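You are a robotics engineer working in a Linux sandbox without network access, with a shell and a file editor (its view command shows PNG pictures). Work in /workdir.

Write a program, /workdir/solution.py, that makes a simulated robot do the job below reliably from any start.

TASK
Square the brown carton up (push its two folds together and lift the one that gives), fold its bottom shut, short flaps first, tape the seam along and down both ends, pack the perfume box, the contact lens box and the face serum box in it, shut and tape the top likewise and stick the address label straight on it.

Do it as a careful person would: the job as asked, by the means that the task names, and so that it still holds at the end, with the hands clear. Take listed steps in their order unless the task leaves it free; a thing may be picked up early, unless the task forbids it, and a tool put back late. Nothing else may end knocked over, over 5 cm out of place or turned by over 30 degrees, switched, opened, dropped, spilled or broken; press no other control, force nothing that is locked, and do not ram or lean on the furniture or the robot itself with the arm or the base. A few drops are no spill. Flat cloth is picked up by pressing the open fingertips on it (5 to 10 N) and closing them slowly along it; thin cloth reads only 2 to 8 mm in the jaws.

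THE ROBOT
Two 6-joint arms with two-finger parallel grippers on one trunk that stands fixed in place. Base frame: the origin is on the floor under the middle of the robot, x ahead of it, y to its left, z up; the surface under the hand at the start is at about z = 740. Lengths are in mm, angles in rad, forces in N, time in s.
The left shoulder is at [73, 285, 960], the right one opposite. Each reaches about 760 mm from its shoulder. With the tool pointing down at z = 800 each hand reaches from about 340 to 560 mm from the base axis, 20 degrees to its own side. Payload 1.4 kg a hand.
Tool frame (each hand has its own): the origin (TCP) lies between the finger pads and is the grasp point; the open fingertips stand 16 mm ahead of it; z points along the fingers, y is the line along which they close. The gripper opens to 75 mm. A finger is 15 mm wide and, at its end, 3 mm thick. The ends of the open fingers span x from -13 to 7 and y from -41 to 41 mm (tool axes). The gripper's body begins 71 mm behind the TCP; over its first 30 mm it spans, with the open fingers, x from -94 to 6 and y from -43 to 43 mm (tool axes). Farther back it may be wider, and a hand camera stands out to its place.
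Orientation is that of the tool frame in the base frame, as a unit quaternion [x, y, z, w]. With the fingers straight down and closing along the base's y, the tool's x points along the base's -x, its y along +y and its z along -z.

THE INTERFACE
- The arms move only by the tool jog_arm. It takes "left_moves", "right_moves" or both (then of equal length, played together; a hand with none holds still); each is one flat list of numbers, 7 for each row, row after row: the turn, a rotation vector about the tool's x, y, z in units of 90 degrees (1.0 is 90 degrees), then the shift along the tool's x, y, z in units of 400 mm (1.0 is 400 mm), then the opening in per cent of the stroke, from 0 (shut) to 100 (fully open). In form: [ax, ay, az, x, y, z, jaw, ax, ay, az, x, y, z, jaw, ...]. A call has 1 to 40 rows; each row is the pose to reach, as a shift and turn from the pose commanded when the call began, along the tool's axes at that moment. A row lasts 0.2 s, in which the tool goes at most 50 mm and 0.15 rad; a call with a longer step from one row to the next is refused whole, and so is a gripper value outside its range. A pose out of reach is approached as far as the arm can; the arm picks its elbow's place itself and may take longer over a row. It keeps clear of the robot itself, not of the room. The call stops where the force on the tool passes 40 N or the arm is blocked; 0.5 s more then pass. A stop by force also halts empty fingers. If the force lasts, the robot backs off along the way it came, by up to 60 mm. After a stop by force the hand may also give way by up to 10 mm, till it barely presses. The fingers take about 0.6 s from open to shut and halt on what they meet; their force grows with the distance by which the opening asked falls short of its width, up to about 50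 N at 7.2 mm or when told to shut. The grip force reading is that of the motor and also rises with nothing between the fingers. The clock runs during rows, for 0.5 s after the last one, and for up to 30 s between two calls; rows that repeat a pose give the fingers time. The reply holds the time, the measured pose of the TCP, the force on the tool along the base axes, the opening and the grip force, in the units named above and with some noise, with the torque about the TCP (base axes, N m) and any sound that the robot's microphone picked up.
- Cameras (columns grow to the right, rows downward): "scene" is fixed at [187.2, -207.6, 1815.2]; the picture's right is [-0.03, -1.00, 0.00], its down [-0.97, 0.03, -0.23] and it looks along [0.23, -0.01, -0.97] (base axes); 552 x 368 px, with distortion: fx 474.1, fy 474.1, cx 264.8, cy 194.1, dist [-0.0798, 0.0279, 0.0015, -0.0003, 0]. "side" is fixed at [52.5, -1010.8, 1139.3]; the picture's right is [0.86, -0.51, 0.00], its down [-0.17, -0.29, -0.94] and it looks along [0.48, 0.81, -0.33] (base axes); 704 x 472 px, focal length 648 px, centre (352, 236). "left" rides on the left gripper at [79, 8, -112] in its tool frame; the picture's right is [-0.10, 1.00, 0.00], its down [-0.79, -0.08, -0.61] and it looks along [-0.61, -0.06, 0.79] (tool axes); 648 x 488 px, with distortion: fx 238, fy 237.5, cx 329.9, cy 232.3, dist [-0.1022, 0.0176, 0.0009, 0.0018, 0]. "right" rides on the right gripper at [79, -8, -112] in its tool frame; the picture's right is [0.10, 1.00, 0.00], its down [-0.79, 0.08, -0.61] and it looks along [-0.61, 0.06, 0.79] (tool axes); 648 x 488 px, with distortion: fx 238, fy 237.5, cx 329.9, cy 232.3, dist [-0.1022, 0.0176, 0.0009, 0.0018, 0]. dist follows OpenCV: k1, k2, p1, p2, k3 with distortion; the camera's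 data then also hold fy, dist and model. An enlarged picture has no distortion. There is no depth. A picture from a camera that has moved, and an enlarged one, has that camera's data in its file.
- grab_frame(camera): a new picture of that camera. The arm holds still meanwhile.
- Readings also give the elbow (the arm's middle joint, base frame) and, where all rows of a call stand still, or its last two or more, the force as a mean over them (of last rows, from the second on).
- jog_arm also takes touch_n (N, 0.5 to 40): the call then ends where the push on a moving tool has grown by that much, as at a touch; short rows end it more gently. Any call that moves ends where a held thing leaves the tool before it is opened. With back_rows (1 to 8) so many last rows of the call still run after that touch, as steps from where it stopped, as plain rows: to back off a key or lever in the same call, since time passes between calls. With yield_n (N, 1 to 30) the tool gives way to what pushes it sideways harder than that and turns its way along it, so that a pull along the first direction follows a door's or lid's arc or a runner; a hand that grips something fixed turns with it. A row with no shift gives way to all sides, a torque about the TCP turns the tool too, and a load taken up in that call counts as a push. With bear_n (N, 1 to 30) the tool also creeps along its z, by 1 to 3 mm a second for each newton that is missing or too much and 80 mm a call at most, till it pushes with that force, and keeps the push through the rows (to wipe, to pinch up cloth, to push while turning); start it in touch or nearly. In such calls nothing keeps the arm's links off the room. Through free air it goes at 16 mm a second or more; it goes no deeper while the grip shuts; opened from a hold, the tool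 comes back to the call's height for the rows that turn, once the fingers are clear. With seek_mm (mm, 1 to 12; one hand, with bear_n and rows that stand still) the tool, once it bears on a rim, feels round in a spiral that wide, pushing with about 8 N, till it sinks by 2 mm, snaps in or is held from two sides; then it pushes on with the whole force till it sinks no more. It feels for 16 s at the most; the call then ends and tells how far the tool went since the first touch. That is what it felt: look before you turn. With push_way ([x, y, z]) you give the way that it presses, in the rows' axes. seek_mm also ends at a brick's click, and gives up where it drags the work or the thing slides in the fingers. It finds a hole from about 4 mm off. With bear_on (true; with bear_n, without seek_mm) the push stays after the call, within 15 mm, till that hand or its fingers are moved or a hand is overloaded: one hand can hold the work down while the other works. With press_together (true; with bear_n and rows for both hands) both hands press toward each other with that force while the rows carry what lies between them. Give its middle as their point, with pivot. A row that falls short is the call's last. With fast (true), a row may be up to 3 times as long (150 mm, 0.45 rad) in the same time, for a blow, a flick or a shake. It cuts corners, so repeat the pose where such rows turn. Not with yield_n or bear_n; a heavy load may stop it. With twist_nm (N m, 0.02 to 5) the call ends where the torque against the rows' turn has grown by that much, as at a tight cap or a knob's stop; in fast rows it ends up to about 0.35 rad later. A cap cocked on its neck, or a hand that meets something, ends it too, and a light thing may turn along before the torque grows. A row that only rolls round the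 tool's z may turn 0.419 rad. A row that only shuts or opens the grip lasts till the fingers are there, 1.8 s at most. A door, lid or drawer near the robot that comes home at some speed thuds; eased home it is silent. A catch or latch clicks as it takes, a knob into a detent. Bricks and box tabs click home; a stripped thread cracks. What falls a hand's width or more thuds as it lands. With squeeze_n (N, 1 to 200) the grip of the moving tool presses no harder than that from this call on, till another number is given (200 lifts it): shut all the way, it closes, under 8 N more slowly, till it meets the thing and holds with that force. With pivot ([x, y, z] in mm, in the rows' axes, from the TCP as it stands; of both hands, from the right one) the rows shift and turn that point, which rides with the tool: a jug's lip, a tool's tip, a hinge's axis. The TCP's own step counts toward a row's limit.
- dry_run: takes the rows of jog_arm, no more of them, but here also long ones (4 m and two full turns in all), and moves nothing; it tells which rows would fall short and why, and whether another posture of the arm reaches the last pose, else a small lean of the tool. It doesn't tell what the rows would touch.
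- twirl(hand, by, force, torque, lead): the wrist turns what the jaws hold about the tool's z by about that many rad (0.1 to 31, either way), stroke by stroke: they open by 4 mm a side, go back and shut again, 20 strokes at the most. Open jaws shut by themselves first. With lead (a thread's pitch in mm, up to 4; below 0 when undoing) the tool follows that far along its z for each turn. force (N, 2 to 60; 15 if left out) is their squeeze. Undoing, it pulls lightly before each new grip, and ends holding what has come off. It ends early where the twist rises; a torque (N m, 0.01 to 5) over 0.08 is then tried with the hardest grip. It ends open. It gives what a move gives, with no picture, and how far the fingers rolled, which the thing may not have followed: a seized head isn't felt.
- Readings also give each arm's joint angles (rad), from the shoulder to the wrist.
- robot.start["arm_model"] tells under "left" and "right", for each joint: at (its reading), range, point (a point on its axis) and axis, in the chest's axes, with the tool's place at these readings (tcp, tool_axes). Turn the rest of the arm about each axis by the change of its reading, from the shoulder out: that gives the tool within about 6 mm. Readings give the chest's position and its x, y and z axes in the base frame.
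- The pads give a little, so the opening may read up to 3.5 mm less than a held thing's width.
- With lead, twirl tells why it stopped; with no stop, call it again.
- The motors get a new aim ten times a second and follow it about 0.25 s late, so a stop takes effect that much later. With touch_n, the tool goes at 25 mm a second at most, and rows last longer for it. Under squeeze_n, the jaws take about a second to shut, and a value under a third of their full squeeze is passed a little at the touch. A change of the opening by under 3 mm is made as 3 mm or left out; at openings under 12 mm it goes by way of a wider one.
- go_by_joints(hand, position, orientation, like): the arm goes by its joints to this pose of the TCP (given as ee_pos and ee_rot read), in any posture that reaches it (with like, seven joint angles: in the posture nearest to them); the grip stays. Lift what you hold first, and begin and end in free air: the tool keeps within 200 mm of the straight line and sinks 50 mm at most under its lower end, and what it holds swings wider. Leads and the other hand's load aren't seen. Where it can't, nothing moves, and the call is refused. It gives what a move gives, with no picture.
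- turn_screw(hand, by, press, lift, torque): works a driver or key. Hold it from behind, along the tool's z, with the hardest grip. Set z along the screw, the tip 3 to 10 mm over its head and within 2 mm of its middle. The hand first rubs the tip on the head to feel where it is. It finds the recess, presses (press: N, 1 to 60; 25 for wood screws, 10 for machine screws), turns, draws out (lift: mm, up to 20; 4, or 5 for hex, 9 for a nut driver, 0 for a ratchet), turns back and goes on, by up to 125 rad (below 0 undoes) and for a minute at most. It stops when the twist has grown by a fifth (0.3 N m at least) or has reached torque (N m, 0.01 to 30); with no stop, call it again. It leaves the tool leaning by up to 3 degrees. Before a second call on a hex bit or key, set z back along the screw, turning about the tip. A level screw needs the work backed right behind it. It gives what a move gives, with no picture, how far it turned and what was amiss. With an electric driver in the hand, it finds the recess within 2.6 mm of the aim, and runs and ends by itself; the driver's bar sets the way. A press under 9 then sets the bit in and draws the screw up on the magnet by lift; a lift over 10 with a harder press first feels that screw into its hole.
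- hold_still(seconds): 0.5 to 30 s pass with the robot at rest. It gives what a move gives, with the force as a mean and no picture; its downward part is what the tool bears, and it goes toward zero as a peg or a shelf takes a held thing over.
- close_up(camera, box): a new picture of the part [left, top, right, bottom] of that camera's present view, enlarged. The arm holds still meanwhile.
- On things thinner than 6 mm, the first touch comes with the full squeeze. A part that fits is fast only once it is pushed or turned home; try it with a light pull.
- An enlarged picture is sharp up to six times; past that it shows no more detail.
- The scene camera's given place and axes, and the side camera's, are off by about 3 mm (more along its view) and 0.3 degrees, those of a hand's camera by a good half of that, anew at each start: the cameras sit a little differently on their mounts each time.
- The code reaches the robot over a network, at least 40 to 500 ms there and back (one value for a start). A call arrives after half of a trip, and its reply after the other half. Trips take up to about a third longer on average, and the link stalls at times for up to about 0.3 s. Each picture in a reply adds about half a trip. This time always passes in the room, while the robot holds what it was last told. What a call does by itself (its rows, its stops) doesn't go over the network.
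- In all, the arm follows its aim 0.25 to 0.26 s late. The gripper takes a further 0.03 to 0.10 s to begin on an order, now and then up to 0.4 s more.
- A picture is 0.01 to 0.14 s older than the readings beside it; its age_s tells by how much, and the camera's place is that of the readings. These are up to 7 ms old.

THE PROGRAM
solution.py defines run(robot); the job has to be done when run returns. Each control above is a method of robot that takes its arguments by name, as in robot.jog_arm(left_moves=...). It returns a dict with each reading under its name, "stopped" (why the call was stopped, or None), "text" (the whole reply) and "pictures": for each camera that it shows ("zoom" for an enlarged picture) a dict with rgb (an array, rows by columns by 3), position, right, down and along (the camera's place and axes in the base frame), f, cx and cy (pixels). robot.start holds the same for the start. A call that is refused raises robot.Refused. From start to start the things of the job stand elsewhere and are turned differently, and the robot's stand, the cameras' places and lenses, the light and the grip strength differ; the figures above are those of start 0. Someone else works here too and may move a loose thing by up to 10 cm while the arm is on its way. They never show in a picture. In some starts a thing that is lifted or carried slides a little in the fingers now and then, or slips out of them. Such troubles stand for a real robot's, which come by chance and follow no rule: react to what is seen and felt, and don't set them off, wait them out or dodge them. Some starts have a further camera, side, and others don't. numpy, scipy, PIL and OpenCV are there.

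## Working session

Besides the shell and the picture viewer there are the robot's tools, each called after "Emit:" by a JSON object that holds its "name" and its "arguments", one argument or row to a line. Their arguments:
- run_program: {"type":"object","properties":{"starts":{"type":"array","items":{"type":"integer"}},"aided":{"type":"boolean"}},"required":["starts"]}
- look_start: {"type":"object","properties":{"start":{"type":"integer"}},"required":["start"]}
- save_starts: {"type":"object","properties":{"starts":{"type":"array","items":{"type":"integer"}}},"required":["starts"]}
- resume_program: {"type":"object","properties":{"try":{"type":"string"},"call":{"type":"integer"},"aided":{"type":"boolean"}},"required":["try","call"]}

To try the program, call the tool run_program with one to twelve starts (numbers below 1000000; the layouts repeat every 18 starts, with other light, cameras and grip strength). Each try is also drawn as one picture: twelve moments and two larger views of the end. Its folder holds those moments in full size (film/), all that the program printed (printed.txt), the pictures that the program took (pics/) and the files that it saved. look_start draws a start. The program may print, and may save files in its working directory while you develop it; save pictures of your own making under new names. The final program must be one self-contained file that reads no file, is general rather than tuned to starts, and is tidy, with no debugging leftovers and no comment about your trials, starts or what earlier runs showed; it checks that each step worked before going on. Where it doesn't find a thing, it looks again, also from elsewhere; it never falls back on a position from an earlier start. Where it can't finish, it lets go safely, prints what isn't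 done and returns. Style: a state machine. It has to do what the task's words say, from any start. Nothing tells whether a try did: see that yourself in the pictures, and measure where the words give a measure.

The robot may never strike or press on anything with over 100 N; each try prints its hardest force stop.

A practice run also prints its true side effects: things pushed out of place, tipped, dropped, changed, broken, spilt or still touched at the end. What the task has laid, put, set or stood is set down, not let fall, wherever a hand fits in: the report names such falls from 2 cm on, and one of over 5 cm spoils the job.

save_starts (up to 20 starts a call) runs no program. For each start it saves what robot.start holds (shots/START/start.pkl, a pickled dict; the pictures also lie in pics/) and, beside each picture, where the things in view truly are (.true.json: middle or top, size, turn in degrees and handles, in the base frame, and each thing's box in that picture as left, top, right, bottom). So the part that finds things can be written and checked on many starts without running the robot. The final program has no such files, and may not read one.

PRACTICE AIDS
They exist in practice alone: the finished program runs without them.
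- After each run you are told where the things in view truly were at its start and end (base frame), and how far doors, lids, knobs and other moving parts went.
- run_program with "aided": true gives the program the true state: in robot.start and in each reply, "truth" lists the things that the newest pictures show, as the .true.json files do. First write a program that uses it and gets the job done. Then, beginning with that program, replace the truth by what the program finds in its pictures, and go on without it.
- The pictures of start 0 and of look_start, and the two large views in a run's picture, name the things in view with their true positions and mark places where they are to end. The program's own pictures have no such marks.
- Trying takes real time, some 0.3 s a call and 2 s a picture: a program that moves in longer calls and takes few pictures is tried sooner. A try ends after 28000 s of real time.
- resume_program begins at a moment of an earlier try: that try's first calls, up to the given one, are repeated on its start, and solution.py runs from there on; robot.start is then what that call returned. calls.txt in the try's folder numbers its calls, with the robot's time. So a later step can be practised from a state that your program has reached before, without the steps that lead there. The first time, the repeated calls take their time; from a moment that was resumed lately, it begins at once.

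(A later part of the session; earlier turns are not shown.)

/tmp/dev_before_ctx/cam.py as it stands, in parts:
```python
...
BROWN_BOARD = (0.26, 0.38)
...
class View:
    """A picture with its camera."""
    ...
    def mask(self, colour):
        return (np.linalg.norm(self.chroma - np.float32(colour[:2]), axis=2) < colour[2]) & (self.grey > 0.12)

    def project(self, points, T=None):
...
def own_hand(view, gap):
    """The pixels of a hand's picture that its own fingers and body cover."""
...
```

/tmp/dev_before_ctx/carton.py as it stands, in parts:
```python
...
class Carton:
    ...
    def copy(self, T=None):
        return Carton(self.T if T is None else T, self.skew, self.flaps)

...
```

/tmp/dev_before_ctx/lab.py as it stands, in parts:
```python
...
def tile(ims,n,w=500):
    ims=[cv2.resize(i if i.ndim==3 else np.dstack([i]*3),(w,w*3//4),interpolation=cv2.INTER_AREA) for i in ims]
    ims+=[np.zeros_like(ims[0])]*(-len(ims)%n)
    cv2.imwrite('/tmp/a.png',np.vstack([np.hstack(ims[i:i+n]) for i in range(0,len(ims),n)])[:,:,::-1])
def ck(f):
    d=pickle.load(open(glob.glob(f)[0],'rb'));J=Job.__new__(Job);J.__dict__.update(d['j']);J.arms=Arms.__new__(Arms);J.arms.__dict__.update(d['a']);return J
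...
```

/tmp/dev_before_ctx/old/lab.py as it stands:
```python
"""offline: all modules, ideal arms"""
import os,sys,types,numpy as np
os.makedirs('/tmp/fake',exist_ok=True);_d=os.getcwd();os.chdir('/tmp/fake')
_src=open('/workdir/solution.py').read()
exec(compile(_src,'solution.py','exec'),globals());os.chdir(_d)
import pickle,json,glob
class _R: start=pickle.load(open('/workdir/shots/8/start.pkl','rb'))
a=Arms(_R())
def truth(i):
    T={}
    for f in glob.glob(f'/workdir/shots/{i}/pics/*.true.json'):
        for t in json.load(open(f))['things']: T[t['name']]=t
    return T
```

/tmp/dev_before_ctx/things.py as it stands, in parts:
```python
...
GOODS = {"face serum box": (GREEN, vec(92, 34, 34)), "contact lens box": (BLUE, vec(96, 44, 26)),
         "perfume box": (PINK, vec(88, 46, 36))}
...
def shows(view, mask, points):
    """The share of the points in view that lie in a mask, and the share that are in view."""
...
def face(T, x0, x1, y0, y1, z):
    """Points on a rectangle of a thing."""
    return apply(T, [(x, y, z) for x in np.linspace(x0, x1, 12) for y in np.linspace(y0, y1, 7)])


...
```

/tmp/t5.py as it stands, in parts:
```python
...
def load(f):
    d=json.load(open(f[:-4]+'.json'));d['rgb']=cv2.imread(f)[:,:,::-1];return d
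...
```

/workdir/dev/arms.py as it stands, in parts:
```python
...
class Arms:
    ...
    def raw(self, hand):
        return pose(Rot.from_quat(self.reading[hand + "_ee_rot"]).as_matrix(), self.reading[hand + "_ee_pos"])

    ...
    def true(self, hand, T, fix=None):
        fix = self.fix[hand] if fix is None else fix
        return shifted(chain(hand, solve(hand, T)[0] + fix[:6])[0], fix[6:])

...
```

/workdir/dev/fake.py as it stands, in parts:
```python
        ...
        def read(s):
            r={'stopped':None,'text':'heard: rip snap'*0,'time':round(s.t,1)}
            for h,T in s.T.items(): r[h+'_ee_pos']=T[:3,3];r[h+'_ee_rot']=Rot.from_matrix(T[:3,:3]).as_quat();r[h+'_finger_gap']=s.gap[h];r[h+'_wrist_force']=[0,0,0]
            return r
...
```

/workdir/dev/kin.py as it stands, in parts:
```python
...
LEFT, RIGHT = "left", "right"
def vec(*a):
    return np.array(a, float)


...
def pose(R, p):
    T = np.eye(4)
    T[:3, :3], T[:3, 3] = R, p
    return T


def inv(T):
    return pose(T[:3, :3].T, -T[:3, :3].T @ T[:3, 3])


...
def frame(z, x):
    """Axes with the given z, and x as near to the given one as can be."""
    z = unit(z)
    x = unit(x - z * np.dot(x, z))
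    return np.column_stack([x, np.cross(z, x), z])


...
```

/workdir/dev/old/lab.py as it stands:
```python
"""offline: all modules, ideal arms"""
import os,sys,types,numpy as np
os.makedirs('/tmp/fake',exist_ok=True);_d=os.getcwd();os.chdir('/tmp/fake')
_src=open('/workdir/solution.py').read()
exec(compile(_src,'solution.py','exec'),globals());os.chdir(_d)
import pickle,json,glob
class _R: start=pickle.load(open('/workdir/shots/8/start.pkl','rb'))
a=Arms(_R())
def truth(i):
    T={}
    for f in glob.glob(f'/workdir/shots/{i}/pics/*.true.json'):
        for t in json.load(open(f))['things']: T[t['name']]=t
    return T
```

View /tmp/a.png

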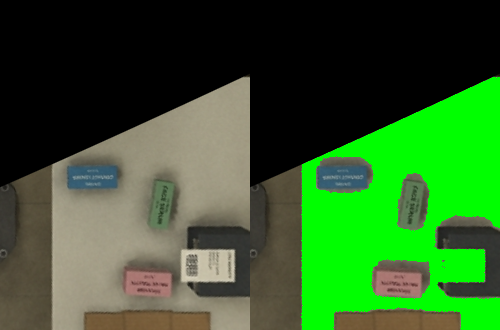

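```bash
cd /workdir && for s in 68 70; do grep -n -B6 -A8 "TROUBLE pack" runs/085_start$s/log.txt | grep -v "true \|carry\|good " | cut -c1-130 | head -14; ls runs/085_start$s/pack*.ck | tr '\n' ' '; echo; done
```

```text
157-  . seen 372 -56 U yaw -21 skew 90 [0 1 2 0] 0.93
159-turn_over n=490 t=813 cpu=67
162-!! pack the face serum box isn't where it was ['take', 'pick'] 497
163:  . TROUBLE pack the face serum box isn't where it was
164-  . seen 372 -56 U yaw -21 skew 90 [0 1 2 0] 0.93
166-  . inside []
167-pack n=516 t=843 cpu=72
171-  . gripped 33.6
--
178-  . gripped 43.2
179-  . in 0 [ 1.1 -2.4  2. ] 43.2
180-  . inside ['face serum box']
181-pack n=587 t=933 cpu=75
182-!! pack no room to move the contact lens box ['put_aside'] 603
runs/085_start68/pack_516.ck runs/085_start68/pack_551.ck runs/085_start68/pack_587.ck runs/085_start68/pack_616.ck runs/085_start68/pack_645.ck 
153-  . gripped 43.9
154-  . in 0 [-0.7 -3.5  2.8] 43.4
155-  . inside ['face serum box']
156-pack n=497 t=915 cpu=65
157-  . place 350 -55 U yaw -22 skew 90 [ 2  2  0 -2] -0.36
158-!! pack no room to move the contact lens box ['put_aside'] 513
159:  . TROUBLE pack no room to move the contact lens box
160-  . seen 375 -62 U yaw -20 skew 90 [ 2  1  0 -1] 0.88
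162-  . inside ['face serum box', 'contact lens box']
163-pack n=526 t=976 cpu=73
164-  . place 350 -55 U yaw -22 skew 90 [ 2  1  0 -1] 0.11
runs/085_start70/pack_461.ck runs/085_start70/pack_497.ck runs/085_start70/pack_526.ck runs/085_start70/pack_555.ck 
```

```bash
cd /workdir && cat > /tmp/t.py <<'E'
exec(open('/workdir/dev/lab.py').read())
def pic(f):
    d=json.load(open(f+'.json'));d['rgb']=cv2.imread(f+'.png')[:,:,::-1];return d
def lastpic(run,n):
    calls=[l.split() for l in open(run+'/calls.txt') if l[0].isdigit()]
    k=sum(1 for c in calls[:n] if c[-1] in('grab_frame','close_up'))
    fs=sorted(glob.glob(run+'/pics/*.png'),key=lambda f:int(f.split('/')[-1].split('_')[0]));fs=[f for f in fs if not f.split('/')[-1].startswith('000')]
    return fs,k
ims=[]
for run in ('68','70','38','42','45','67'):
  for c in sorted(glob.glob(f'/workdir/runs/085_start{run}/*.ck'),key=lambda f:int(f[:-3].split('_')[-1])):
    d=pickle.load(open(c,'rb'))
    if d['state']!='pack' : continue
    J=ck(c);A=J.arms;mount=d['e']['mount'][LEFT]
    best_=None
    for f in glob.glob(f'/workdir/runs/085_start{run}/pics/*_left.json'):
        j=json.load(open(f));e=np.linalg.norm(np.array(j['position'])-(A.raw(LEFT)@mount)[:3,3])
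        if best_ is None or e<best_[0]: best_=e,f
    if best_[0]>.5: continue
    D=pic(best_[1][:-5]);raw=View(D,white=np.ones(3)).T@inv(mount);v=View(D,A.true(LEFT,raw)@mount);v.mount=mount;v.hidden=own_hand(v,48)
    K=J.K;inside = face(pose(frame(Z, K.left), K.middle), -95, 95, -70, 70, -15)
    shaded = {name: 0.7 * vec(*colour) + 0.3 * vec(*BROWN_BOARD, 0) for name, (colour, _) in GOODS.items()}
    print(run,c.split('_')[-1],best_[1].split('/')[-1],[round(shows(v, v.mask(GOODS[n][0]) | v.mask(shaded[n]), inside)[0],3) for n in GOODS],len(J.inside))
    if run in('68','70') and len(ims)<6:
        im=v.rgb.copy()
        for p in v.project(inside).astype(int): cv2.circle(im,tuple(map(int,p)),2,(255,0,0),-1)
        ims.append(im[:400,100:560])
tile(ims,3,330)
E
python3 /tmp/t.py
```

```text
Traceback (most recent call last):
  File "/tmp/t.py", line 28, in <module>
    tile(ims,3,330)
    ~~~~^^^^^^^^^^^
  File "<string>", line 20, in tile
IndexError: list index out of range
```

View /tmp/a.png

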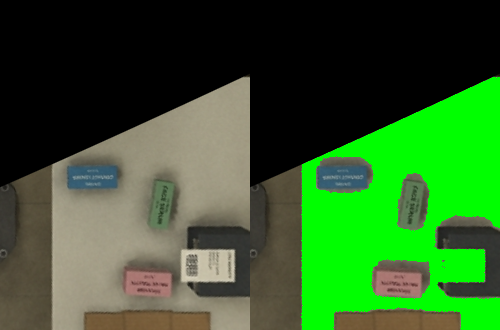

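```bash
cd /workdir && sed -i "s/if d\['state'\]!='pack' : continue/if 'pack' not in c.split('\/')[-1]: continue/; s/if best_\[0\]>.5: continue/if best_[0]>2.5: continue/" /tmp/t.py && python3 /tmp/t.py; ls runs/085_start70/pics/*_left.png | wc -l; ls runs/085_start70/pics/ | tail -3
```

```text
68 551.ck 600_left.json [np.float64(0.167), np.float64(0.0), np.float64(0.0)] 1
68 587.ck 556_left.json [np.float64(0.0), np.float64(0.0), np.float64(0.0)] 1
68 645.ck 696_left.json [np.float64(0.169), np.float64(0.051), np.float64(0.102)] 3
70 461.ck 546_left.json [np.float64(0.169), np.float64(0.017), np.float64(0.0)] 1
70 497.ck 546_left.json [np.float64(0.169), np.float64(0.017), np.float64(0.0)] 1
70 555.ck 604_left.json [np.float64(0.167), np.float64(0.033), np.float64(0.117)] 3
38 465.ck 514_left.json [np.float64(0.167), np.float64(0.0), np.float64(0.0)] 1
38 524.ck 573_left.json [np.float64(0.167), np.float64(0.067), np.float64(0.0)] 2
38 554.ck 514_left.json [np.float64(0.167), np.float64(0.0), np.float64(0.0)] 3
42 443.ck 550_left.json [np.float64(0.164), np.float64(0.033), np.float64(0.0)] 1
42 501.ck 550_left.json [np.float64(0.164), np.float64(0.033), np.float64(0.0)] 2
42 596.ck 645_left.json [np.float64(0.164), np.float64(0.066), np.float64(0.131)] 3
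45 632.ck 683_left.json [np.float64(0.183), np.float64(0.0), np.float64(0.0)] 1
45 697.ck 748_left.json [np.float64(0.169), np.float64(0.068), np.float64(0.0)] 2
45 727.ck 748_left.json [np.float64(0.169), np.float64(0.068), np.float64(0.0)] 3
67 575.ck 627_left.json [np.float64(0.167), np.float64(0.0), np.float64(0.0)] 1
67 659.ck 712_left.json [np.float64(0.19), np.float64(0.048), np.float64(0.0)] 2
67 689.ck 742_left.json [np.float64(0.197), np.float64(0.066), np.float64(0.115)] 3
28
929_zoom.png
930_zoom.json
930_zoom.png
```

```bash
cd /workdir && cat > /tmp/t2.py <<'E'
exec(open('/workdir/dev/lab.py').read())
ims=[]
for f in ('70/pics/546','70/pics/604','42/pics/550'):
    im=cv2.imread(f'/workdir/runs/085_start{f}_left.png')[:,:,::-1];ims.append(im[20:330,130:540])
    d=json.load(open(f'/workdir/runs/085_start{f}_left.json'));d['rgb']=im;v=View(d)
    b=(v.chroma[20:330,130:540,0]<-.15)&(v.chroma[20:330,130:540,1]<0.05)
    print(b.sum(),np.percentile(v.chroma[20:330,130:540][b],(10,50,90),axis=0).round(2).tolist(),np.percentile(v.grey[20:330,130:540][b],(10,50,90)).round(2))
tile(ims,3,400)
E
python3 /tmp/t2.py
```

```text
2020 [[-0.58, -0.24], [-0.29, -0.12], [-0.19, -0.04]] [0.1 0.1 0.2]
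1973 [[-0.5, -0.25], [-0.28, -0.14], [-0.18, -0.05]] [0.1 0.1 0.2]
2113 [[-0.63, -0.27], [-0.34, -0.15], [-0.22, -0.07]] [0.1 0.1 0.2]
```

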